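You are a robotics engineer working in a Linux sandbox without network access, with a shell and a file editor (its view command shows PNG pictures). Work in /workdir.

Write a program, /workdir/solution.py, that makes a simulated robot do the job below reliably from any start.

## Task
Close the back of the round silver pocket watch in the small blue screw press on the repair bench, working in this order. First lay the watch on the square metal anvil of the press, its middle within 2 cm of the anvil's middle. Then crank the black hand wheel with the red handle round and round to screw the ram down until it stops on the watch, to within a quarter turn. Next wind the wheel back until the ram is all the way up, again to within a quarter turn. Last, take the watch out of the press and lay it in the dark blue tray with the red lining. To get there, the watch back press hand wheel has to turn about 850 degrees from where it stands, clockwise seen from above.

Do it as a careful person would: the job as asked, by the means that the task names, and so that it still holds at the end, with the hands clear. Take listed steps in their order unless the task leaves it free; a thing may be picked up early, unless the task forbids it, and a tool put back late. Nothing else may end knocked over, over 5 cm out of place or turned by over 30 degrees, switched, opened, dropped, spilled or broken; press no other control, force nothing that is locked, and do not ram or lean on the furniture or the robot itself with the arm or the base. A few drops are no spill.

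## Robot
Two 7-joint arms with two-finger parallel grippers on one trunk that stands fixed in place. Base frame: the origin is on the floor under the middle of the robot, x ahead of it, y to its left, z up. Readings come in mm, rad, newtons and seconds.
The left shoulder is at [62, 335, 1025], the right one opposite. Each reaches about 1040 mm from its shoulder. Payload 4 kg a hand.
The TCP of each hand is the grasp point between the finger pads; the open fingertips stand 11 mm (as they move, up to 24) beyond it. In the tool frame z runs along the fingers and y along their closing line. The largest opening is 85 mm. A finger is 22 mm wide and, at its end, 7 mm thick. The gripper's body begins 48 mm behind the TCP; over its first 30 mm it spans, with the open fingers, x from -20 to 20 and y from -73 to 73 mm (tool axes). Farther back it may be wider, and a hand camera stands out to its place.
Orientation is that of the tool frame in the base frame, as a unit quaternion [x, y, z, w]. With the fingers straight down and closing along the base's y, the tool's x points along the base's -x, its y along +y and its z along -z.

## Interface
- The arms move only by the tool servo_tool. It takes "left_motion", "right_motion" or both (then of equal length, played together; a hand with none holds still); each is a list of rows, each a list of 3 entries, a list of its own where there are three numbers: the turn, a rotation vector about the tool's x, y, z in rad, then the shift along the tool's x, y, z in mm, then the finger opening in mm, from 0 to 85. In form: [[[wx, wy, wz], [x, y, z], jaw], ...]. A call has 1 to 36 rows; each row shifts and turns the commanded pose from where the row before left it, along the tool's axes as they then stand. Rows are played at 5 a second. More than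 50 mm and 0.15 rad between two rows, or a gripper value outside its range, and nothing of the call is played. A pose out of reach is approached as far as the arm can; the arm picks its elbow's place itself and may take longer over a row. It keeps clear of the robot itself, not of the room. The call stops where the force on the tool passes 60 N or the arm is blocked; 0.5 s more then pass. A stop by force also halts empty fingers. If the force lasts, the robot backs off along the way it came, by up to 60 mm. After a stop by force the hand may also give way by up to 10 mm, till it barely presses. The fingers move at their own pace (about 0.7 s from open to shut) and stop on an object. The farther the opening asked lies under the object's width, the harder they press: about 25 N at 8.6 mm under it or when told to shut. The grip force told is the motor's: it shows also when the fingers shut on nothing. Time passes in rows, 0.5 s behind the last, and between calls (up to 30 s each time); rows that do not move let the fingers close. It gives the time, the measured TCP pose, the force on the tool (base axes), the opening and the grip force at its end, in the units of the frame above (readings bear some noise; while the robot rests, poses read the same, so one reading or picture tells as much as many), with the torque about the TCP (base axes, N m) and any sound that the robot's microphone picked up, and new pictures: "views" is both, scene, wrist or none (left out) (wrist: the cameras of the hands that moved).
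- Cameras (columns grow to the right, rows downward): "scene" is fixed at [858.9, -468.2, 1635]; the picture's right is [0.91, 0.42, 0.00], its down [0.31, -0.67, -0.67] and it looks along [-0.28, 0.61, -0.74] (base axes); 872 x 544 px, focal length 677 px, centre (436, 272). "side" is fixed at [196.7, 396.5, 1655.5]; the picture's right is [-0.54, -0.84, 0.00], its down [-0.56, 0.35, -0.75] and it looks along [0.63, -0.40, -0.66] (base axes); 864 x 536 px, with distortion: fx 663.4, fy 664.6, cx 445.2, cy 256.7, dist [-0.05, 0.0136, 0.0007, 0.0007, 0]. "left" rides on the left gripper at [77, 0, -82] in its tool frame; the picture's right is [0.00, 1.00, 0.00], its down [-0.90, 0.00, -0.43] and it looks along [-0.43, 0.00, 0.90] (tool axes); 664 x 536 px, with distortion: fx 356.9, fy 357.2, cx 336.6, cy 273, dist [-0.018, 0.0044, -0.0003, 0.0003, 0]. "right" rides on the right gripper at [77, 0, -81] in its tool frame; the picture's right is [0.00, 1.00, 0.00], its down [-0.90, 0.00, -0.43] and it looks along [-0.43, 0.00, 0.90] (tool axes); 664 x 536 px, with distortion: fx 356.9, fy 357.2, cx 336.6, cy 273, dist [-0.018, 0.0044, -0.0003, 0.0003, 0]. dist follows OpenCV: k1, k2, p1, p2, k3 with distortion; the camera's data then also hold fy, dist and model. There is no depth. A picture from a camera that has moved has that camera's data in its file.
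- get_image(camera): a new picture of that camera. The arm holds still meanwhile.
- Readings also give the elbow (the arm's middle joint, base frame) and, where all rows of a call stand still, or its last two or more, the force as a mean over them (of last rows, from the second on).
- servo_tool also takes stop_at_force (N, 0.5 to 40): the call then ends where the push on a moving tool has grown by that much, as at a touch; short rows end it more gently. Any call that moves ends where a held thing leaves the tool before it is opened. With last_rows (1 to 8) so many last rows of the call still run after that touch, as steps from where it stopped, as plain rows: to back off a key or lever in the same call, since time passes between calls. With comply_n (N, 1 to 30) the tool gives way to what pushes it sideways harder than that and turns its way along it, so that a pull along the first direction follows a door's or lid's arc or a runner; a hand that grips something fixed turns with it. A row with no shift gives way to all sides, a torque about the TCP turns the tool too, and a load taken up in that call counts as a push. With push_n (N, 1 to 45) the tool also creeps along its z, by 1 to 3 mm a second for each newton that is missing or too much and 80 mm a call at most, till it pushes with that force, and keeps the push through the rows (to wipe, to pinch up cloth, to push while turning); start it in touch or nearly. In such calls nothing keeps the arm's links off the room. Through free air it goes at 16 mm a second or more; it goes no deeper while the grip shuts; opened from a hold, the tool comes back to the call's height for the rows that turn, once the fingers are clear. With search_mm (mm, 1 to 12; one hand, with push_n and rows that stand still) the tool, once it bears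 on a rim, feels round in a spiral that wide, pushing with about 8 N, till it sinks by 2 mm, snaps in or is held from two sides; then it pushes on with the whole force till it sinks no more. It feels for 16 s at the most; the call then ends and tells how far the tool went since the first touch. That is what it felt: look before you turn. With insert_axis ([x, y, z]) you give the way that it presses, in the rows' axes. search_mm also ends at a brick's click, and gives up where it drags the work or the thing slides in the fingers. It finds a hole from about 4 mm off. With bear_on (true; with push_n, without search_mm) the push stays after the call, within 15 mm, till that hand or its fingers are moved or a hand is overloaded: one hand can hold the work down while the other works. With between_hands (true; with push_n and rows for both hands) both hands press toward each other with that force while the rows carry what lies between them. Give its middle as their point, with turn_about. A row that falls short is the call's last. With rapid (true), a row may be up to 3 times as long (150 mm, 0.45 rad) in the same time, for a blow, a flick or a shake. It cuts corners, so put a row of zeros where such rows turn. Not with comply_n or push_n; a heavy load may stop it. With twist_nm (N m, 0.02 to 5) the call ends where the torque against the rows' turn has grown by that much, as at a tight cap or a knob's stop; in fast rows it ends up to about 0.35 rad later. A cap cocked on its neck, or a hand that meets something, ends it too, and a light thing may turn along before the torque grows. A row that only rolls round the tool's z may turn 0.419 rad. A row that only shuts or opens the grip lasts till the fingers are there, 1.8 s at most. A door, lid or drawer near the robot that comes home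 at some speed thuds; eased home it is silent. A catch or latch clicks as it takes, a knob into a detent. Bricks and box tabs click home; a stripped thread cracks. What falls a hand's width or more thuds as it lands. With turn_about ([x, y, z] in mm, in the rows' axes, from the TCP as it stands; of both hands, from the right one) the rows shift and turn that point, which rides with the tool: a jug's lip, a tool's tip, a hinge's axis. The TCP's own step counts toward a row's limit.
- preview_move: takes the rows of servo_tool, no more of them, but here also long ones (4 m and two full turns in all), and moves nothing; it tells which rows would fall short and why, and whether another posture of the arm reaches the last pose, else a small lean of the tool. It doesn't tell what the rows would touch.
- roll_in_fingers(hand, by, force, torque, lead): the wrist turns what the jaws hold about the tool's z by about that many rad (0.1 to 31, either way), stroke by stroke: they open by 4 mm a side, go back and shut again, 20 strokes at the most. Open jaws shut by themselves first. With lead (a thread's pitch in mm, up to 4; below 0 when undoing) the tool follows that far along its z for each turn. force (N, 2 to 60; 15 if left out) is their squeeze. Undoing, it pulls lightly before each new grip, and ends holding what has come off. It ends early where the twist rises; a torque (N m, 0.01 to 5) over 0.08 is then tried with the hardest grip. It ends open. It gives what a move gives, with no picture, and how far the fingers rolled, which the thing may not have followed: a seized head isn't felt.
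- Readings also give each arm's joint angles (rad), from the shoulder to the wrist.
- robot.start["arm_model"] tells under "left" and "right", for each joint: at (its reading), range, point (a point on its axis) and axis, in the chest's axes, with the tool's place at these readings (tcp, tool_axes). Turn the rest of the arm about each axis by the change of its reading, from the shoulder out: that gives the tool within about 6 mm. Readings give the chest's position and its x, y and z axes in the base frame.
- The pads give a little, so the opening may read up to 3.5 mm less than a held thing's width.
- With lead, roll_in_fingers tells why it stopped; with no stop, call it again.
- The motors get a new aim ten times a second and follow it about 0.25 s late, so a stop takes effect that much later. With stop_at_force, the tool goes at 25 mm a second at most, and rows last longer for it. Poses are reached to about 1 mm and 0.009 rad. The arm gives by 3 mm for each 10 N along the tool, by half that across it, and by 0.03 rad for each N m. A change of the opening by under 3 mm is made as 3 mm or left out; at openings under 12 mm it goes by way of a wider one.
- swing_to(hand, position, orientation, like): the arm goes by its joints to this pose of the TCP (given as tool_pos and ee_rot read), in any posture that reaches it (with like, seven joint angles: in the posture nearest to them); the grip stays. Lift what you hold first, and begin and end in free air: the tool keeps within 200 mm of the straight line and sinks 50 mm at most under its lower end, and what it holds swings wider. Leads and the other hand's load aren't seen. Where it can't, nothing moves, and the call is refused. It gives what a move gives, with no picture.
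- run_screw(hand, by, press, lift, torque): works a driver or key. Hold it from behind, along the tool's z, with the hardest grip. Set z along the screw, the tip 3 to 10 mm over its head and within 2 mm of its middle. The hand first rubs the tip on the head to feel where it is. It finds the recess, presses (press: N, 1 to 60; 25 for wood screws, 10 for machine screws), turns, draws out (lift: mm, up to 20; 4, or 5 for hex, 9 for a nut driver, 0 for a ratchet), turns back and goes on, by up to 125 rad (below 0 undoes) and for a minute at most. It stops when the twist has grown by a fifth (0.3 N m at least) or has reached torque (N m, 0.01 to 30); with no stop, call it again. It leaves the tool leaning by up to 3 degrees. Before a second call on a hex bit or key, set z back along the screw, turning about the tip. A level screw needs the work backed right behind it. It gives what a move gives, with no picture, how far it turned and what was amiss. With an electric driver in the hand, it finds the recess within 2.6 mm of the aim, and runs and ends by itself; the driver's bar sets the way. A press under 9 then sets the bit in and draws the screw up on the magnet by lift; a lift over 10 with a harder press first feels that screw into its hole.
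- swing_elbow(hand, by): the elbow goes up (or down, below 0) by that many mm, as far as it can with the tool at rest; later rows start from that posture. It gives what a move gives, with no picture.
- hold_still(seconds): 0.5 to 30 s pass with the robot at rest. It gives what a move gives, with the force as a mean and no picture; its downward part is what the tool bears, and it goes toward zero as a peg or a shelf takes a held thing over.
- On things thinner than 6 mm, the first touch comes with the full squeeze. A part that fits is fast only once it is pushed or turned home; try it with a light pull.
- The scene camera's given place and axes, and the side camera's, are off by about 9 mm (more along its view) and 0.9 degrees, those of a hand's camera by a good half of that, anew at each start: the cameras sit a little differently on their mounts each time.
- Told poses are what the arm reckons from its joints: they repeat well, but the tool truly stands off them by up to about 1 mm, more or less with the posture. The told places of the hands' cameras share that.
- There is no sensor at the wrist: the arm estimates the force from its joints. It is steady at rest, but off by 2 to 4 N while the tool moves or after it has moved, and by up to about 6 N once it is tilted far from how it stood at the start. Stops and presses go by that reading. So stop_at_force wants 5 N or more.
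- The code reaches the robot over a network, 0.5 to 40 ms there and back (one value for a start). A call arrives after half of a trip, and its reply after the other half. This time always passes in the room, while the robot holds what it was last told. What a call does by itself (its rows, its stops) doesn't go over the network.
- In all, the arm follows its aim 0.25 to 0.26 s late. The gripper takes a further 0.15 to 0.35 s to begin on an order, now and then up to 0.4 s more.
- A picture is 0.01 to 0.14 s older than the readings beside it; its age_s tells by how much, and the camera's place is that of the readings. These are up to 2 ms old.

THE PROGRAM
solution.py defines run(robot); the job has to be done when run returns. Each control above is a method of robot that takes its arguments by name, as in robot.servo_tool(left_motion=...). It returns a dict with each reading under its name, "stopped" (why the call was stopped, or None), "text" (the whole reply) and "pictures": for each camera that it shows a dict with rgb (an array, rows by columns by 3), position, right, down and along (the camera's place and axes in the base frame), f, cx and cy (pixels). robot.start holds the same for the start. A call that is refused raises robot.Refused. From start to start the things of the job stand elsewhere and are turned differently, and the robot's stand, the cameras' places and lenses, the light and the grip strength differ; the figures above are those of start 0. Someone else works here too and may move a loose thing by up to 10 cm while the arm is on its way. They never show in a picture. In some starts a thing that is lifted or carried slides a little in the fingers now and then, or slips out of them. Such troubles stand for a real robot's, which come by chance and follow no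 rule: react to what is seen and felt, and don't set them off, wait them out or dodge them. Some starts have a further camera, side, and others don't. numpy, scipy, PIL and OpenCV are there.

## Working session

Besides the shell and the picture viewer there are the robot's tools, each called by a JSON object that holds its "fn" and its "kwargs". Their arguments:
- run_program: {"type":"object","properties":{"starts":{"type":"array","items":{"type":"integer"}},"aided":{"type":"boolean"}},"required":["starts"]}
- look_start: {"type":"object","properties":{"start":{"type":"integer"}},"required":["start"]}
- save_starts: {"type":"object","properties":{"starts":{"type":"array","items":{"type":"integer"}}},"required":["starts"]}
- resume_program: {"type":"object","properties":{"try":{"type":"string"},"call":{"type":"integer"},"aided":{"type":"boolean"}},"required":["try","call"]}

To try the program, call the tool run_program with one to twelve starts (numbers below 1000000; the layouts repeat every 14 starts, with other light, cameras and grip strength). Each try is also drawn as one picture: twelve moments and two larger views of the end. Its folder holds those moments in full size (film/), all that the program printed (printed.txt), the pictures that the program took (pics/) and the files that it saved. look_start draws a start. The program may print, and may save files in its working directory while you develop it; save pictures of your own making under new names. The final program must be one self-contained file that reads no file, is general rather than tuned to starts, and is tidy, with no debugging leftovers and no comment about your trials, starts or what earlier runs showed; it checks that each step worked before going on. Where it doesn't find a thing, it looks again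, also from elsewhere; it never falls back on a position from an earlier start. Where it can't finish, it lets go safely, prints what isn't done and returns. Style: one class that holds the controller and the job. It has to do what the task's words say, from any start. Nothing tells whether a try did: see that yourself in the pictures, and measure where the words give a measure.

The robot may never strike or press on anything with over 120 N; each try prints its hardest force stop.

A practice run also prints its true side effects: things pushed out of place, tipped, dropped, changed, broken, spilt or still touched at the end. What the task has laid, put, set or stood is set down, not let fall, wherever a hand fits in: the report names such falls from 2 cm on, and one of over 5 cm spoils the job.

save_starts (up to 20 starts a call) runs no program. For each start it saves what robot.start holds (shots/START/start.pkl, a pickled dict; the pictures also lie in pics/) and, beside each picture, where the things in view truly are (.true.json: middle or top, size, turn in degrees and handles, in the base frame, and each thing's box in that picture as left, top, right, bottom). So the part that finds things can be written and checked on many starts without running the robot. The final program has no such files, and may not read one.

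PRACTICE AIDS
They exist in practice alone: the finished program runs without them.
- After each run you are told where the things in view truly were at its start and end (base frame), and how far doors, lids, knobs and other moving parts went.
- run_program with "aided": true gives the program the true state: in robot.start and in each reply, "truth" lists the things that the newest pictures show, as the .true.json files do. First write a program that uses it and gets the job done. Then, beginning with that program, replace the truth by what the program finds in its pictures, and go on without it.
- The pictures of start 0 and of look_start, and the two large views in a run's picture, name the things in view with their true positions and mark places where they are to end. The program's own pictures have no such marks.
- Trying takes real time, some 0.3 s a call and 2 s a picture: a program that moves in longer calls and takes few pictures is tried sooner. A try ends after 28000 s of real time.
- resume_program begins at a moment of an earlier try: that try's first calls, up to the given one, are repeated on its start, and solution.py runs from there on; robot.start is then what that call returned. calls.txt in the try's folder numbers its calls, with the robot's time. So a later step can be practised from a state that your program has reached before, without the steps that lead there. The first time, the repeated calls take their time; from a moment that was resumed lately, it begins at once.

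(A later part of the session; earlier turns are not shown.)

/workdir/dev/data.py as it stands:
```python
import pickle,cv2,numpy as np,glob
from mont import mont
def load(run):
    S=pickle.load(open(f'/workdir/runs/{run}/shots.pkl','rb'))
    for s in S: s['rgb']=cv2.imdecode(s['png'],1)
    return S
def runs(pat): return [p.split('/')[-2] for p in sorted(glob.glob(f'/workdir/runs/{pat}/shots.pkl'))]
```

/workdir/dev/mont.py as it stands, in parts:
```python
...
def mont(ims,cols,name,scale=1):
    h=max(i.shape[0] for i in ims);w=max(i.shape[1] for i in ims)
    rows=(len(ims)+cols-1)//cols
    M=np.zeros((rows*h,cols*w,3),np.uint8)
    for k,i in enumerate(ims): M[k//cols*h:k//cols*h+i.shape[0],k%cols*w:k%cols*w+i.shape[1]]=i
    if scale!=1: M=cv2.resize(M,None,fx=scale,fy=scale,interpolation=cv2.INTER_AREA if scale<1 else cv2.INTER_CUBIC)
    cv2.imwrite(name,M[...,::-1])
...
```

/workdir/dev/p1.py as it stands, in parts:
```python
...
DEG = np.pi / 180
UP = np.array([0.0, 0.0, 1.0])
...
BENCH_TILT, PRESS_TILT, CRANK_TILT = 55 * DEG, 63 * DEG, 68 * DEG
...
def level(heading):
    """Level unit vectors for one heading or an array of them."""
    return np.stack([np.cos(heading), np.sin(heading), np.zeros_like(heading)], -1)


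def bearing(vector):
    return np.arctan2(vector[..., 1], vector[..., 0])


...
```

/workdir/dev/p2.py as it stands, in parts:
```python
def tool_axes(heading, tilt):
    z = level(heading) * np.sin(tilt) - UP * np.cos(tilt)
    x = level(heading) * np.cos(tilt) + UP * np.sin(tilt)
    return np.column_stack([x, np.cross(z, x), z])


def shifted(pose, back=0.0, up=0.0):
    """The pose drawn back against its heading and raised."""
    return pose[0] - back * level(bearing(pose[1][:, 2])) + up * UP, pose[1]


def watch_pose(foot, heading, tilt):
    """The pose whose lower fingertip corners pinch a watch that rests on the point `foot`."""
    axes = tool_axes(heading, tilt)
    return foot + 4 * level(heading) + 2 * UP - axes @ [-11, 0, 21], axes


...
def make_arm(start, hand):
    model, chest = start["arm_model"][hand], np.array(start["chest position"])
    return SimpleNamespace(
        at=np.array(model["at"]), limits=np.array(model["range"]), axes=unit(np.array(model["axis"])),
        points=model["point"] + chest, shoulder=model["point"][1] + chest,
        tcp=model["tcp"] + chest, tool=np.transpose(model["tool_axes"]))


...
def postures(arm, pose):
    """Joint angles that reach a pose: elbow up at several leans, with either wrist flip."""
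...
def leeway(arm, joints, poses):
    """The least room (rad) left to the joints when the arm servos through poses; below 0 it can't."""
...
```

```bash
cd /workdir/dev && cat dims.py; cat mont.py; cut -c1-210 ../runs/008_start1/log.txt | grep -v "crank" | head -90
```

```text
from cam import *
from scipy.optimize import least_squares
from scipy.ndimage import map_coordinates
S=pickle.load(open('../runs/002_start0/shots.pkl','rb')); V=[S[i] for i in (0,1,3,5,7)]
A=np.array([811,152,881.])
def fix(pic,e):
    R=np.column_stack([pic['right'],pic['down'],pic['along']]); R2=R@Rot.from_rotvec(e[3:]/300).as_matrix()
    return dict(pic,position=pic['position']+R@e[:3],right=R2[:,0],down=R2[:,1],along=R2[:,2])
D=dict(a=29.5,wr=50,w0=154,w1=164,hr=9,ht=220,lx=-23.5,ly=21,l0=85,l1=123,bx=-48,by=47,b1=100,rr=20,r0=36.5,r1=46.5)
def line(a,b,n=12):
    a=np.array(a,float);b=np.array(b,float);t=np.linspace(.15,.85,n)[:,None]; return a+(b-a)*t,np.tile((b-a)/np.linalg.norm(b-a),(n,1))
def arc(c,r,a0,w,n=14):
    a=a0+np.radians(np.linspace(-w,w,n)); return np.array(c)+r*np.c_[np.cos(a),np.sin(a),0*a],np.c_[-np.sin(a),np.cos(a),0*a]
def edges(d,eye):
    az=np.arctan2(eye[1],eye[0]); a=d['a']; E=[line((a,-a,0),(-a,-a,0)),line((a,a,0),(-a,a,0))]
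    E+=[arc((0,0,d['w0']),d['wr'],az,70)]
    if eye[2]>175: E+=[arc((0,0,d['w1']),d['wr'],az+np.pi,90,20)]
    E+=[arc((40,0,d['ht']),d['hr'],az+np.pi*(eye[2]>220),40,5)]
    a2=np.arctan2(eye[1],eye[0]-40); n=np.array([-np.sin(a2),np.cos(a2),0])*d['hr']
    for s in(1,-1): E+=[line([40,0,175]+s*n,[40,0,220]+s*n,8)]
    x,y,z0,z1=d['lx'],d['ly'],d['l0'],d['l1']
    E+=[line((x,y,z0),(x,y,z1)),line((x,-y,z0),(x,-y,z1)),line((x,y,z0),(x,-y,z0)),line((x,y,z1),(x,-y,z1))]
    E+=[arc((0,0,d['r0']),d['rr'],az,70,8)]
    return np.vstack([e[0] for e in E]),np.vstack([e[1] for e in E])
K=[k for k in D if k[0]!='b' and k!='r1']; x=np.zeros(10+len(K))
def model(x,v):
    R=Rot.from_euler('z',np.radians(6)+x[9]/100).as_matrix(); o=A+x[6:9]; d={**D,**{k:D[k]+x[10+i] for i,k in enumerate(K)}}
    P,T=edges(d,R.T@(v['position']-A)); c=fix(v,x[:6]); u=proj(c,P@R.T+o)-.5; t=proj(c,(P+T*.5)@R.T+o)-.5-u; t/=np.linalg.norm(t,axis=1)[:,None]
    return u,t[:,::-1]*[1,-1]
x[0]=-5
for it,reach in enumerate((7,5,4,3,2,2,1.5,1.5)):
    obs=[]
    for v in V:
        u,n=model(x,v); s=np.arange(-reach-1,reach+1.01,.25); q=(u[:,None]+n[:,None]*s[None,:,None]).astype(np.float32)
        lab=cv2.GaussianBlur(cv2.cvtColor(v['rgb'].astype(np.float32)/255,cv2.COLOR_RGB2Lab),(0,0),.7)
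        pr=cv2.remap(lab,q[...,0],q[...,1],cv2.INTER_CUBIC); g=np.linalg.norm(pr[:,8:]-pr[:,:-8],axis=2); k=g.argmax(1)
        obs.append((u+n*s[4:-4][k][:,None],n))
    def res(x): return np.r_[np.concatenate([((model(x,v)[0]-o)*n).sum(1) for v,(o,n) in zip(V,obs)]),x[:6]/10,x[6:10]*1,x[10:]*(3 if it<1 else .1)]
    r=least_squares(res,x,loss='soft_l1',f_scale=.4); x=r.x
print(x[:10].round(2),np.median(abs(r.fun)),{k:round(D[k]+x[10+i],1).item() for i,k in enumerate(K)})
a=np.radians(6)+x[9]/100; f=np.array([np.cos(a),np.sin(a),0]); l=np.array([-f[1],f[0],0]); o=A+x[6:9]; up=np.array([0,0,1.])
S3={s['tag']:s for s in pickle.load(open('../runs/003_start0/shots.pkl','rb'))}
mont([rect(fix(V[1],x[:6]),o-up*12,-l,f,(-70,70),(-70,130),3),rect(fix(V[4],x[:6]),o+l*23,f,up,(-50,120),(-40,170),3),rect(fix(S3['above'],x[:6]),[684,193,865],-l,f,(-40,40),(-40,60),6)],3,'a.png')
import pickle,cv2,numpy as np,sys
def mont(ims,cols,name,scale=1):
    h=max(i.shape[0] for i in ims);w=max(i.shape[1] for i in ims)
    rows=(len(ims)+cols-1)//cols
    M=np.zeros((rows*h,cols*w,3),np.uint8)
    for k,i in enumerate(ims): M[k//cols*h:k//cols*h+i.shape[0],k%cols*w:k%cols*w+i.shape[1]]=i
    if scale!=1: M=cv2.resize(M,None,fx=scale,fy=scale,interpolation=cv2.INTER_AREA if scale<1 else cv2.INTER_CUBIC)
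    cv2.imwrite(name,M[...,::-1])
if __name__=='__main__':
    for cam in ['scene']:
        ims=[]
        for s in range(16):
            d=pickle.load(open(f'shots/{s}/start.pkl','rb'))
            im=d['pictures'][cam]['rgb'].copy(); cv2.putText(im,str(s),(10,40),0,1.3,(0,255,0),3); ims.append(im)
        for k in range(4): mont(ims[4*k:4*k+4],2,f'dev/m_{cam}{k}.png')
5.3 find_press/use_hand/swing SWING r [373, -335, 1224] F [1, 0, 0] g 85.2 0.1 q [1.9, -0.4, 1.3, 1.3, 0.4, 1.9, 2.7] ez 1419 
10.8 find_press/use_hand/swing SWING l [532, 237, 1185] F [1, 1, 2] g 85.2 0.0 q [-0.8, -0.3, -0.7, 2.1, -1.1, 0.4, 1.0] ez 1428 
11.9 find_press/use_hand/set_jaw  l [532, 237, 1185] F [1, 1, 2] g 85.2 0.0 q [-0.8, -0.3, -0.7, 2.1, -1.1, 0.4, 1.0] ez 1428 
   pic 0 left find_press/use_hand/survey [([793.0, 85.0, 863.0], -91.0, 0)]
14.6 find_press/use_hand/survey/travel  l [725, 235, 1141] F [0, 0, 4] g 85.2 0.0 q [-0.5, 0.4, -0.6, 1.6, -0.4, 0.3, 0.7] ez 1414 
   pic 1 left find_press/use_hand/survey [([793.0, 85.0, 863.0], -91.0, 0)]
15.8 find_press/use_hand/survey/travel  l [688, 252, 1140] F [0, 0, 3] g 85.2 0.1 q [-0.6, 0.3, -0.8, 1.7, -0.4, 0.3, 0.8] ez 1422 
18.6 find_press/use_hand/survey/travel/swing SWING l [532, 238, 1184] F [2, 0, 4] g 85.2 0.1 q [-0.2, -0.2, -0.3, 2.1, -0.6, 0.2, 0.6] ez 1436 
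20.9 find_press/use_hand/survey/travel/swing SWING l [533, 239, 1184] F [-1, 2, 4] g 85.2 0.0 q [-0.8, -0.3, -0.7, 2.1, -1.1, 0.4, 1.0] ez 1428 
23.8 find_press/use_hand/survey/travel  l [719, 108, 1142] F [2, 2, 0] g 85.2 0.1 q [-1.9, -1.0, -1.5, 1.2, -0.8, 0.9, -0.3] ez 1242 
   pic 2 left find_press/use_hand/survey [([793.0, 85.0, 863.0], -91.0, 0)]
25.6 find_press/use_hand/survey/travel  l [682, 94, 1141] F [2, 1, 2] g 85.2 0.1 q [-1.8, -1.0, -1.4, 1.3, -0.8, 0.9, -0.3] ez 1242 
30.1 find_press/use_hand/survey/travel/swing SWING l [533, 239, 1184] F [2, 1, 4] g 85.2 0.0 q [-0.7, -0.3, -0.6, 2.1, -1.0, 0.4, 1.0] ez 1430 
36.5 find_press/use_hand/survey/travel/swing SWING l [533, 239, 1184] F [2, 0, 4] g 85.2 0.0 q [1.6, -0.5, 0.9, 2.1, -1.8, -0.7, 1.9] ez 1389 
38.9 find_press/use_hand/survey/travel  l [719, 172, 1039] F [-1, 1, 4] g 85.2 0.0 q [2.8, -0.9, 2.0, 2.1, -0.6, -1.2, 1.0] ez 1288 
   pic 3 left find_press/use_hand/survey [([793.0, 85.0, 863.0], -91.0, 0)]
   -> survey (array([882., 167., 885.]), -2.0, array([0., 0., 0., 0., 0., 0.]))
   pic 4 left load_press/find_watch [([793.0, 85.0, 863.0], -91.0, 0)]
   -> see_watch namespace(foot=array([793.,  85., 857.]), bow=-0.017453292519943295)
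   -> plan_carry ('left', [-10, -5])
40.3 load_press/carry/travel  l [679, 174, 1086] F [0, 1, 3] g 85.2 0.0 q [2.7, -0.8, 1.9, 2.1, -0.7, -1.2, 1.0] ez 1333 
44.4 load_press/carry/travel/swing SWING l [532, 239, 1184] F [1, 2, 2] g 85.2 0.1 q [1.4, -0.4, 0.8, 2.1, -1.9, -0.5, 2.0] ez 1412 
50.7 load_press/carry/travel/swing SWING l [532, 238, 1184] F [1, 0, 2] g 85.2 0.0 q [0.2, -0.2, 0.1, 2.1, -0.1, 0.2, 0.1] ez 1437 
56.0 load_press/carry/travel  l [786, 89, 990] F [1, 1, 2] g 85.2 0.0 q [0.3, 0.7, -0.1, 1.5, 1.6, 0.2, -1.7] ez 1354 
57.2 load_press/carry/pick  l [786, 86, 990] F [2, 0, 2] g 62.4 0.1 q [0.3, 0.7, -0.1, 1.5, 1.7, 0.2, -1.7] ez 1354 
   pic 5 left load_press/carry/pick [([793.0, 85.0, 863.0], -91.0, 0)]
   -> see_watch namespace(foot=array([793.,  85., 857.]), bow=-0.017453292519943295)
59.0 load_press/carry/pick  l [786, 86, 904] F [0, 1, 2] g 62.4 0.1 q [0.1, 0.9, -0.4, 1.6, 2.3, 0.4, -2.2] ez 1303 
   pic 6 left load_press/carry/pick [([793.0, 85.0, 863.0], -91.0, 0)]
   -> see_watch namespace(foot=array([793.,  85., 857.]), bow=-0.017453292519943295)
60.9 load_press/carry/pick  l [786, 86, 880] F [1, 0, 4] g 62.4 0.1 q [0.1, 0.9, -0.4, 1.6, 2.3, 0.5, -2.2] ez 1284 
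62.4 load_press/carry/pick/set_jaw  l [786, 86, 880] F [1, 0, 4] g 46.8 39.9 q [0.1, 0.9, -0.4, 1.6, 2.3, 0.5, -2.2] ez 1285 
65.4 load_press/carry/pick  l [787, 86, 917] F [1, 1, 2] g 46.8 40.1 q [0.2, 0.8, -0.4, 1.6, 2.2, 0.4, -2.1] ez 1311 
67.7 load_press/carry/put_on_anvil  l [781, 179, 918] F [2, 0, 3] g 46.8 39.5 q [-0.1, 0.9, -0.6, 1.8, 2.6, 0.7, -2.4] ez 1298 
   pic 7 left load_press/carry/put_on_anvil/slide_in_fingers [([790.0, 178.0, 903.0], -86.0, 8)]
   -> slide_in_fingers (0, 0)
72.0 load_press/carry/put_on_anvil  l [871, 168, 917] F [0, 1, 3] g 46.8 40.0 q [-0.0, 1.0, -0.4, 1.4, 2.5, 0.5, -2.3] ez 1265 
74.1 load_press/carry/put_on_anvil/set_down  l [872, 168, 910] F [-1, 0, 6] g 46.8 39.3 q [-0.0, 1.0, -0.5, 1.4, 2.5, 0.5, -2.3] ez 1259 STOP stopped in row 7 (left hand): the force on the tool changed by as mu
75.6 load_press/carry/put_on_anvil/set_down/set_jaw  l [872, 168, 910] F [0, 0, 5] g 61.6 0.0 q [-0.0, 1.0, -0.5, 1.4, 2.5, 0.5, -2.3] ez 1259 
78.3 load_press/carry/withdraw  l [757, 182, 921] F [1, 2, 3] g 61.6 0.1 q [-0.1, 0.8, -0.6, 1.9, 2.6, 0.7, -2.4] ez 1308 
   pic 8 left load_press/find_watch [([880.0, 167.0, 891.0], -86.0, 0)]
   -> see_watch namespace(foot=array([880., 167., 885.]), bow=0.06981317007977318)
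   -> handle_angle -1
   -> handle_angle -34
   -> handle_angle -155
   -> handle_angle 87
   -> handle_angle -22
   -> handle_angle -140
   -> handle_angle 102
   -> handle_angle -3
   -> handle_angle -118
   -> handle_angle -157
   -> handle_angle -157
   -> handle_angle -157
   -> handle_angle -120
   -> handle_angle -4
   -> handle_angle 118
   -> handle_angle -131
   -> handle_angle -21
   -> handle_angle 102
   -> handle_angle -149
   -> handle_angle -37
   -> handle_angle 84
   -> handle_angle 177
   -> handle_angle 177
202.4 wind_up/withdraw/set_jaw  l [828, 169, 1082] F [1, 0, 4] g 61.9 0.0 q [2.8, -0.9, 2.0, 1.6, -1.0, -0.8, 1.5] ez 1294 
204.4 wind_up/withdraw  l [757, 175, 1093] F [1, 2, 2] g 61.9 0.1 q [2.7, -0.8, 1.9, 1.8, -1.0, -0.8, 1.4] ez 1331 
   pic 32 left unload_press/find_tray [([880.0, 167.0, 891.0], -86.0, 0)]
   -> find_tray namespace(middle=array([ 799., -232.,  861.]), yaw=-1.6057029118347832)
206.2 unload_press/travel  l [758, 181, 915] F [2, 1, 3] g 61.9 0.0 q [2.7, -1.1, 2.1, 1.9, -0.6, -1.0, 1.2] ez 1222 
   pic 33 left unload_press/find_watch [([880.0, 167.0, 891.0], -86.0, 0)]
   -> see_watch namespace(foot=array([880., 167., 885.]), bow=0.06981317007977318)
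   -> plan_carry ('left', [-5, -30])
207.2 unload_press/carry/travel  l [756, 182, 916] F [2, 0, 2] g 61.9 0.0 q [2.7, -1.1, 2.1, 1.9, -0.6, -1.0, 1.2] ez 1222 
207.9 unload_press/carry/pick  l [756, 182, 916] F [2, 0, 2] g 61.9 0.0 q [2.7, -1.1, 2.1, 1.9, -0.6, -1.0, 1.2] ez 1224 
   pic 34 left unload_press/carry/pick [([880.0, 167.0, 891.0], -86.0, 0)]
   -> see_watch namespace(foot=array([880., 167., 885.]), bow=0.06981317007977318)
209.3 unload_press/carry/pick  l [811, 175, 914] F [-1, 0, 1] g 61.9 0.0 q [2.8, -1.1, 2.1, 1.7, -0.6, -0.9, 1.3] ez 1210 
   pic 35 left unload_press/carry/pick [([880.0, 167.0, 891.0], -86.0, 0)]
   -> see_watch namespace(foot=array([880., 167., 885.]), bow=0.06981317007977318)
213.4 unload_press/carry/pick  l [871, 167, 906] F [1, 0, 4] g 61.9 0.0 q [2.8, -1.2, 2.1, 1.5, -0.7, -0.7, 1.4] ez 1187 
214.9 unload_press/carry/pick/set_jaw  l [871, 167, 906] F [1, 0, 4] g 46.8 40.0 q [2.8, -1.2, 2.1, 1.5, -0.7, -0.7, 1.4] ez 1187 
219.5 unload_press/carry/pick  l [781, 178, 917] F [-1, 1, 4] g 46.8 39.5 q [2.7, -1.1, 2.1, 1.8, -0.6, -0.9, 1.2] ez 1217 
222.7 unload_press/carry/put_in_tray  l [788, -50, 917] F [1, 0, 2] g 46.8 39.4 q [3.1, -1.4, 1.6, 1.4, -0.8, -1.1, 1.9] ez 1086  left hand out of reach, approached as far as the arm can: row 12 (row 12: joint 
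   pic 36 left unload_press/carry/put_in_tray/find_tray [([796.0, -52.0, 902.0], -99.0, 4)]
   -> find_tray namespace(middle=array([ 799., -232.,  861.]), yaw=-1.6057029118347832)
223.6 unload_press/carry/put_in_tray/set_down  l [788, -50, 917] F [0, 1, 2] g 46.8 39.3 q [3.1, -1.4, 1.7, 1.4, -0.8, -1.0, 1.8] ez 1096  left hand out of reach, approached as far as the arm can: row 2 (row 2:
224.5 unload_press/carry/put_in_tray/set_down  l [789, -50, 916] F [0, 2, 2] g 46.8 39.5 q [3.1, -1.4, 1.7, 1.4, -0.8, -1.0, 1.8] ez 1095  left hand out of reach, approached as far as the arm can: row 2 (row 2:
225.4 unload_press/carry/put_in_tray/set_down  l [789, -50, 916] F [0, 2, 3] g 46.8 39.5 q [3.1, -1.4, 1.7, 1.4, -0.8, -1.0, 1.8] ez 1095  left hand out of reach, approached as far as the arm can: row 2 (row 2:
226.9 unload_press/carry/put_in_tray/set_down/set_jaw  l [790, -50, 916] F [0, 0, 3] g 61.6 0.1 q [3.1, -1.4, 1.7, 1.4, -0.8, -1.0, 1.8] ez 1096 
```

```bash
cd /workdir/dev && python -c "
from data import *
import json
S=load('008_start4')
for i,s in enumerate(S): print(i,s['cam'],s['tag'])
for t in S[1]['truth']: print({k:v for k,v in t.items() if k!='box'})
import pickle
d=pickle.load(open('../shots/0/start.pkl','rb'))
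print(d['arm_model']['right'])
" | cut -c1-330
```

```text
0 left find_press/use_hand/survey
1 left find_press/use_hand/survey
2 left find_press/use_hand/survey
3 left find_press/use_hand/survey
4 left load_press/find_watch
5 left load_press/carry/pick
6 left load_press/carry/pick
7 left load_press/carry/put_on_anvil/slide_in_fingers
8 left load_press/find_watch
9 left screw_down/crank/handle_angle
10 left screw_down/crank/handle_angle
11 left screw_down/crank/handle_angle
12 left screw_down/crank/handle_angle
13 left screw_down/crank/handle_angle
14 left screw_down/crank/handle_angle
15 left screw_down/crank/handle_angle
16 left screw_down/crank/handle_angle
17 left screw_down/crank/handle_angle
18 left screw_down/crank/handle_angle
19 left screw_down/crank/handle_angle
20 left wind_up/crank/handle_angle
21 left wind_up/crank/handle_angle
22 left wind_up/crank/handle_angle
23 left wind_up/crank/handle_angle
24 left wind_up/crank/handle_angle
25 left wind_up/crank/handle_angle
26 left wind_up/crank/handle_angle
27 left wind_up/crank/handle_angle
28 left wind_up/crank/handle_angle
29 left wind_up/crank/handle_angle
30 left wind_up/crank/handle_angle
31 left wind_up/crank/handle_angle
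32 left unload_press/find_tray
33 left unload_press/find_watch
34 left unload_press/carry/pick
35 left unload_press/carry/pick
36 left unload_press/carry/put_in_tray/find_tray
37 left unload_press/find_watch
38 left unload_press/find_tray
{'name': 'pocket watch', 'centre': [811.0, 123.0, 848.0], 'size': [48.0, 47.0, 13.0], 'yaw': 139.0, 'tilt': 0, 'foot_top_z': [841.0, 854.0]}
{'name': 'watch press anvil', 'top': [834.0, 256.0, 869.0], 'size': [60.0, 60.0], 'yaw': -96.0}
{'name': 'watch back press hand wheel', 'centre': [840.0, 255.0, 1032.0], 'handles': [[874.0, 252.0, 1061.0]], 'moves': 'turns', 'axis': [0.0, 0.0, -1.0], 'pivot': [834.0, 256.0, 1023.0], 'now': 180.0, 'shut_open': [0.0, 1300.0]}
{'name': 'finished repairs tray', 'top': [729.0, -101.0, 845.0], 'size': [148.0, 108.0], 'yaw': -2.0}
{'name': 'watch back press ram', 'centre': [834.0, 256.0, 937.0], 'moves': 'slides', 'axis': [0.0, 0.0, -1.0], 'now': 5.0, 'shut_open': [0.0, 36.0]}
{'name': 'cell tester probe arm', 'centre': [808.0, 540.0, 973.0], 'handles': [[812.0, 540.0, 1012.0]], 'moves': 'turns', 'axis': [0.1, 0.99, 0.0], 'pivot': [804.0, 541.0, 927.0], 'now': 95.0, 'shut_open': [-2.0, 95.0]}
{'name': 'pocket watch', 'centre': [603.0, 255.0, 848.0], 'size': [48.0, 47.0, 13.0], 'yaw': -91.0, 'tilt': 0, 'foot_top_z': [841.0, 854.0]}
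{'name': 'demagnetiser key', 'centre': [857.0, 425.0, 885.0], 'handles': [[857.0, 425.0, 889.0]], 'moves': 'slides', 'axis': [0.0, 0.0, -1.0], 'now': -0.0, 'shut_open': [0.0, 2.0]}
{'name': 'torch cell', 'centre': [609.0, 510.0, 866.0], 'size': [26.0, 26.0, 50.0], 'yaw': -96.0, 'tilt': 0, 'foot_top_z': [841.0, 891.0]}
{'name': 'pocket watch', 'centre': [593.0, 155.0, 848.0], 'size': [48.0, 47.0, 13.0], 'yaw': -91.0, 'tilt': 0, 'foot_top_z': [841.0, 854.0]}
{'name': 'cell tester', 'centre': [748.0, 546.0, 880.0], 'size': [80.0, 130.0, 78.0], 'yaw': -96.0, 'tilt': 0, 'foot_top_z': [841.0, 919.0]}
{'name': 'torch cell', 'centre': [614.0, 560.0, 866.0], 'size': [26.0, 26.0, 50.0], 'yaw': -96.0, 'tilt': 0, 'foot_top_z': [841.0, 891.0]}
{'name': 'demagnetiser', 'centre': [901.0, 420.0, 862.0], 'size': [100.0, 140.0, 42.0], 'yaw': -96.0, 'tilt': 0, 'foot_top_z': [841.0, 883.0]}
{'name': 'watch box', 'centre': [994.0, 248.0, 1306.0], 'size': [90.0, 70.0, 30.0], 'yaw': -97.0, 'tilt': 0, 'foot_top_z': [1291.0, 1321.0]}
{'name': 'watch box', 'centre': [1012.0, 355.0, 1306.0], 'size': [90.0, 70.0, 30.0], 'yaw': -97.0, 'tilt': 0, 'foot_top_z': [1291.0, 1321.0]}
{'name': 'engraving pen switch', 'centre': [829.0, 9.0, 1011.0], 'handles': [[829.0, 9.0, 1015.0]], 'moves': 'slides', 'axis': [0.0, -0.02, -1.0], 'now': -0.0, 'shut_open': [0.0, 2.0]}
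{'at': [0.64507, 0.20263, -0.0384, 1.19084, 0.00785, 1.74795, 2.46022], 'range': [[-3.05433, 3.05433], [-2.19911, 2.19911], [-3.05433, 3.05433], [0.03491, 2.53073], [-3.05433, 3.05433], [-2.04204, 2.04204], [-3.05433, 3.05433]], 'point': [[60.0, -330.0, -128.4], [63.2, -334.3, 0.0], [100.9, -313.9, 206.1], [130.7, -283.5, 412.2]
```

```bash
cd /workdir/dev && python -c "
from data import *
S=load('008_start4'); S2=load('008_start58')
mont([S[0]['rgb'],S[1]['rgb'],S[3]['rgb'],S2[0]['rgb'],S2[2]['rgb'],S2[3]['rgb']],3,'a.png')
"
```

```text
(no output)
```

View /workdir/dev/a.png

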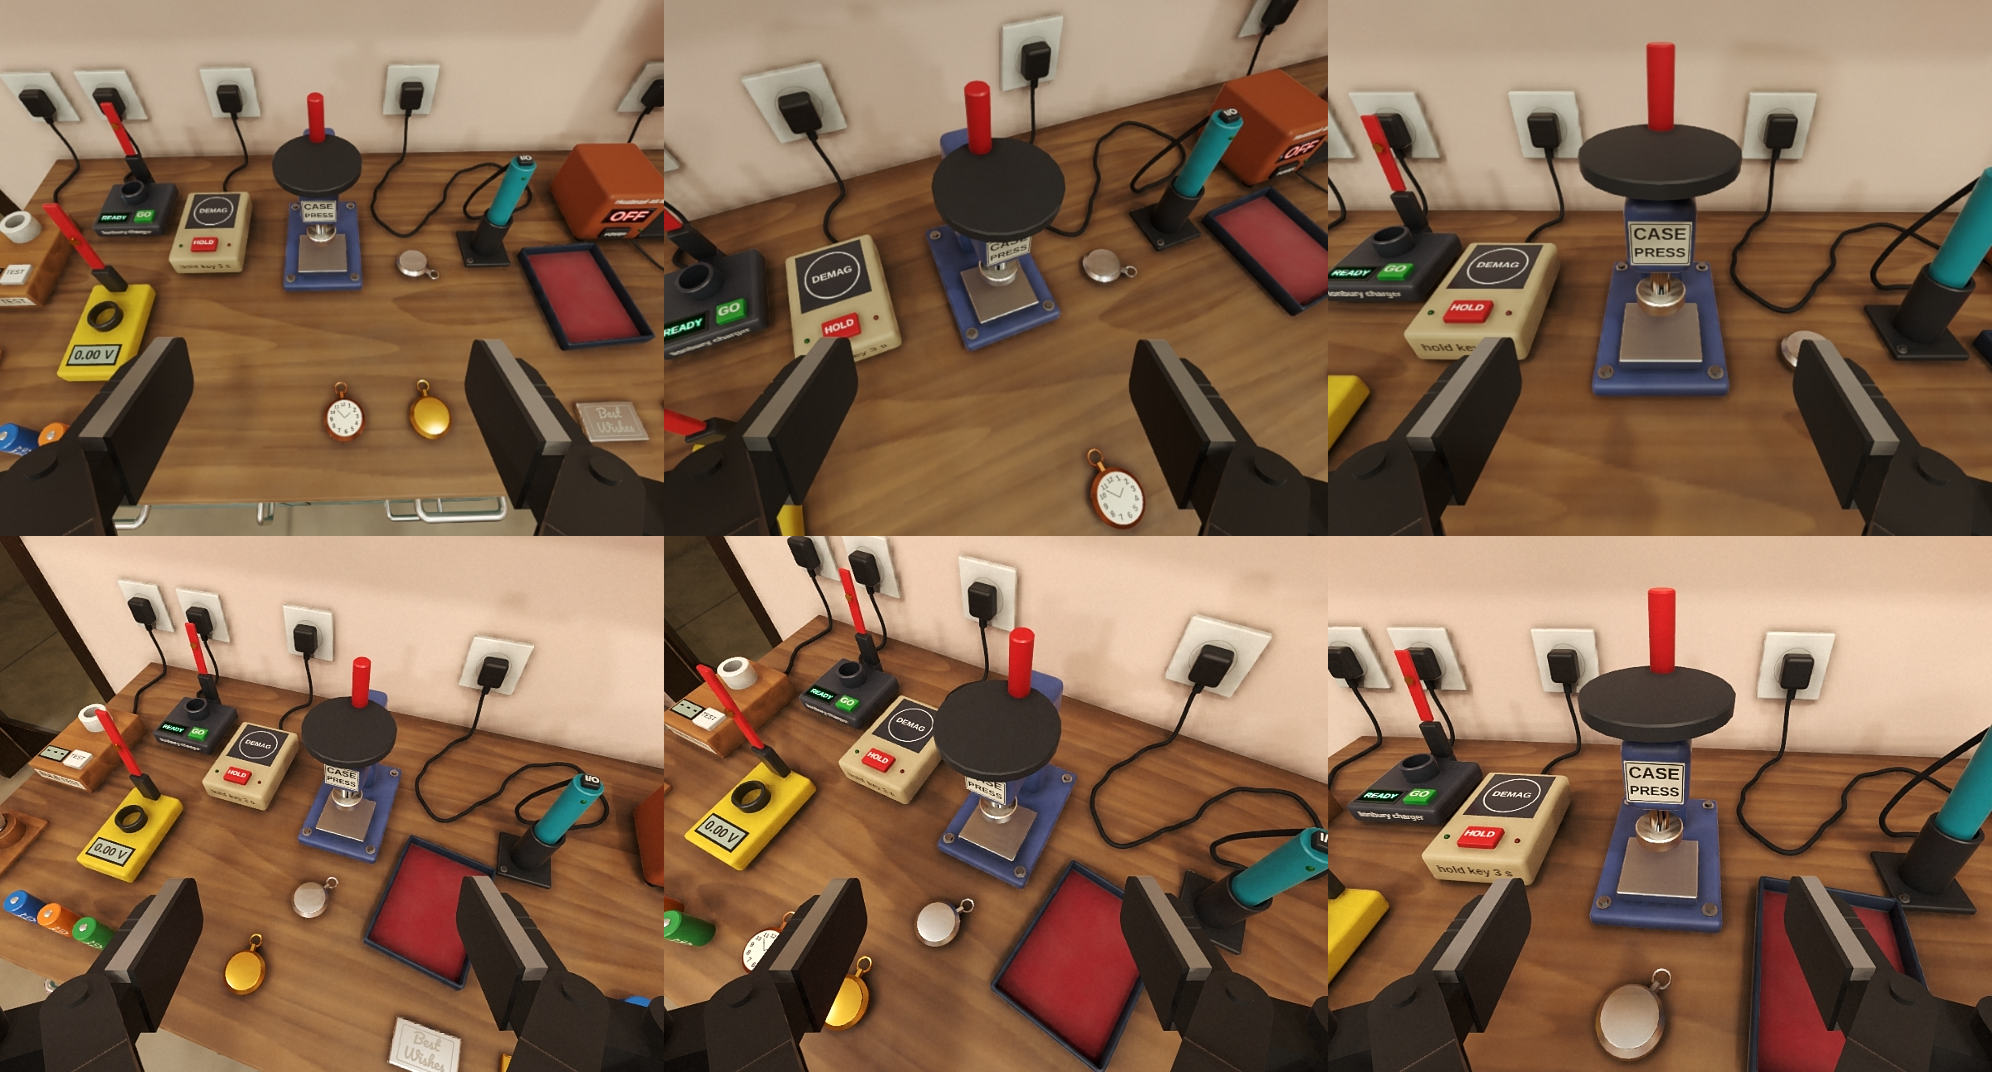

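```bash
cd /workdir/dev && cat p1.py p2.py > lib.py && cat > t2.py <<'E'
from lib import *
import pickle,time
from data import load
np.set_printoptions(precision=2,suppress=True,linewidth=200)
st=pickle.load(open('../shots/1/start.pkl','rb')); arm=make_arm(st,'left'); S=load('008_start1')
q=np.array(S[34]['state']['left_joint angles']); A=S[34]['anvil']; yaw=S[34]['yaw']
grasp=watch_pose(A,yaw-5*DEG,PRESS_TILT); 
for short in (0,20):
  goal=watch_pose(np.array([799,-232,861.])-short*level(yaw-30*DEG),yaw-30*DEG,BENCH_TILT)
  P=[shifted(grasp,115,10),grasp,shifted(grasp,90,11),shifted(goal,0,35),goal,shifted(goal,0,110)]
  print(np.linalg.norm(goal[0]-310*goal[1][:,2]-arm.shoulder),[round(leeway(arm,q,P[:k]),2) for k in range(1,7)])
  h=bearing(A-arm.shoulder)
  for rp in ((arm.shoulder+480*level(h)+160*UP,tool_axes(h,60*DEG)),(arm.shoulder+520*level(h)+130*UP,tool_axes(h,70*DEG)),shifted(P[0],40,170)):
    for j in postures(arm,rp):
        print(j,[float(round(leeway(arm,j,P[:k]),2)) for k in range(1,7)])
    print()
E
python t2.py
```

```text
671.7213444249504 [np.float64(0.24), np.float64(0.12), np.float64(0.12), np.float64(-0.53), np.float64(-0.53), np.float64(-0.53)]
[ 0.2  -0.21  0.    2.09 -0.    0.21  0.  ] [-4.55, -4.55, -4.55, -4.55, -4.55, -4.55]
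[ 0.2  -0.21  0.    2.09 -3.14 -0.21 -3.14] [-4.4, -4.4, -4.4, -4.4, -4.4, -4.4]
[ 1.25 -0.33  0.74  2.09  1.12  0.45 -1.05] [-1.29, -1.29, -1.29, -1.29, -1.29, -1.29]
[ 1.25 -0.33  0.74  2.09 -2.02 -0.45  2.09] [-1.33, -1.33, -1.33, -1.33, -1.33, -1.33]
[-0.85 -0.33 -0.74  2.09 -1.12  0.45  1.05] [-9.09, -9.09, -9.09, -9.09, -9.09, -9.09]
[-0.85 -0.33 -0.74  2.09  2.02 -0.45 -2.09] [-8.66, -8.66, -8.66, -8.66, -8.66, -8.66]
[ 1.72 -0.54  0.89  2.09  1.4   0.81 -1.25] [0.24, 0.12, 0.12, -0.52, -0.52, -0.52]
[ 1.72 -0.54  0.89  2.09 -1.74 -0.81  1.89] [0.25, 0.12, 0.12, -0.52, -0.52, -0.52]

[ 0.2  -0.06  0.    2.26 -3.14  0.28  3.14] [-0.39, -0.4, -0.4, -0.51, -0.51, -0.51]
[ 0.2  -0.06  0.    2.26  0.   -0.28  0.  ] [0.17, 0.17, 0.17, 0.17, 0.17, 0.17]
[ 1.71 -0.29  1.22  2.26  2.25  0.47 -2.13] [0.17, 0.06, 0.06, -0.5, -0.5, -0.5]
[ 1.71 -0.29  1.22  2.26 -0.9  -0.47  1.01] [0.17, 0.06, 0.06, -0.5, -0.5, -0.5]
[-1.3  -0.29 -1.22  2.26 -2.25  0.47  2.13] [0.17, 0.17, 0.17, -1.09, -1.09, -1.09]
[-1.3  -0.29 -1.22  2.26  0.9  -0.47 -1.01] [0.17, 0.17, 0.17, -1.24, -1.24, -1.24]
[ 1.96 -0.57  1.18  2.26  2.02  0.81 -1.78] [0.17, 0.14, 0.14, -0.51, -0.51, -0.51]
[ 1.96 -0.57  1.18  2.26 -1.12 -0.81  1.36] [0.17, 0.14, 0.14, -0.51, -0.51, -0.51]

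[ 0.29  0.36 -0.    1.86  2.43  0.23 -2.52] [0.17, 0.17, 0.17, 0.17, 0.17, 0.09]
[ 0.29  0.36 -0.    1.86 -0.71 -0.23  0.62] [0.53, 0.53, 0.53, 0.53, 0.53, 0.53]
[-0.31  0.48 -0.85  1.86  2.04  0.53 -1.92] [0.38, 0.38, 0.38, 0.38, 0.38, 0.38]
[-0.31  0.48 -0.85  1.86 -1.1  -0.53  1.22] [0.54, 0.54, 0.54, 0.54, 0.54, 0.54]
[ 0.89  0.48  0.85  1.86 -2.36  0.25  2.06] [0.24, 0.24, 0.24, 0.24, 0.24, 0.24]
[ 0.89  0.48  0.85  1.86  0.78 -0.25 -1.08] [0.51, 0.51, 0.51, 0.51, 0.51, 0.51]
[-0.53  0.72 -1.33  1.86  2.02  0.85 -1.67] [0.42, 0.42, 0.42, 0.42, 0.42, 0.42]
[-0.53  0.72 -1.33  1.86 -1.12 -0.85  1.47] [0.54, 0.54, 0.54, 0.54, 0.49, 0.49]

651.9400715403303 [np.float64(0.24), np.float64(0.12), np.float64(0.12), np.float64(-0.49), np.float64(-0.49), np.float64(-0.49)]
[ 0.2  -0.21  0.    2.09 -0.    0.21  0.  ] [-4.55, -4.55, -4.55, -4.55, -4.55, -4.55]
[ 0.2  -0.21  0.    2.09 -3.14 -0.21 -3.14] [-4.4, -4.4, -4.4, -4.4, -4.4, -4.4]
[ 1.25 -0.33  0.74  2.09  1.12  0.45 -1.05] [-1.29, -1.29, -1.29, -1.29, -1.29, -1.29]
[ 1.25 -0.33  0.74  2.09 -2.02 -0.45  2.09] [-1.33, -1.33, -1.33, -1.33, -1.33, -1.33]
[-0.85 -0.33 -0.74  2.09 -1.12  0.45  1.05] [-9.09, -9.09, -9.09, -9.09, -9.09, -9.09]
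[-0.85 -0.33 -0.74  2.09  2.02 -0.45 -2.09] [-8.66, -8.66, -8.66, -8.66, -8.66, -8.66]
[ 1.72 -0.54  0.89  2.09  1.4   0.81 -1.25] [0.24, 0.12, 0.12, -0.48, -0.49, -0.49]
[ 1.72 -0.54  0.89  2.09 -1.74 -0.81  1.89] [0.25, 0.12, 0.12, -0.48, -0.49, -0.49]

[ 0.2  -0.06  0.    2.26 -3.14  0.28  3.14] [-0.39, -0.4, -0.4, -0.5, -0.5, -0.5]
[ 0.2  -0.06  0.    2.26  0.   -0.28  0.  ] [0.17, 0.17, 0.17, 0.17, 0.17, 0.17]
[ 1.71 -0.29  1.22  2.26  2.25  0.47 -2.13] [0.17, 0.06, 0.06, -0.52, -0.52, -0.52]
[ 1.71 -0.29  1.22  2.26 -0.9  -0.47  1.01] [0.17, 0.06, 0.06, -0.52, -0.52, -0.52]
[-1.3  -0.29 -1.22  2.26 -2.25  0.47  2.13] [0.17, 0.17, 0.17, -1.78, -1.78, -1.78]
[-1.3  -0.29 -1.22  2.26  0.9  -0.47 -1.01] [0.17, 0.17, 0.17, -1.71, -1.71, -1.71]
[ 1.96 -0.57  1.18  2.26  2.02  0.81 -1.78] [0.17, 0.14, 0.14, -0.47, -0.47, -0.48]
[ 1.96 -0.57  1.18  2.26 -1.12 -0.81  1.36] [0.17, 0.14, 0.14, -0.47, -0.47, -0.48]

[ 0.29  0.36 -0.    1.86  2.43  0.23 -2.52] [0.17, 0.17, 0.17, 0.17, 0.17, 0.17]
[ 0.29  0.36 -0.    1.86 -0.71 -0.23  0.62] [0.53, 0.53, 0.53, 0.53, 0.53, 0.53]
[-0.31  0.48 -0.85  1.86  2.04  0.53 -1.92] [0.38, 0.38, 0.38, 0.38, 0.38, 0.38]
[-0.31  0.48 -0.85  1.86 -1.1  -0.53  1.22] [0.54, 0.54, 0.54, 0.54, 0.54, 0.54]
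[ 0.89  0.48  0.85  1.86 -2.36  0.25  2.06] [0.24, 0.24, 0.24, 0.24, 0.24, 0.24]
[ 0.89  0.48  0.85  1.86  0.78 -0.25 -1.08] [0.51, 0.51, 0.51, 0.51, 0.51, 0.51]
[-0.53  0.72 -1.33  1.86  2.02  0.85 -1.67] [0.42, 0.42, 0.42, 0.42, 0.42, 0.42]
[-0.53  0.72 -1.33  1.86 -1.12 -0.85  1.47] [0.54, 0.54, 0.54, 0.54, 0.54, 0.54]
```

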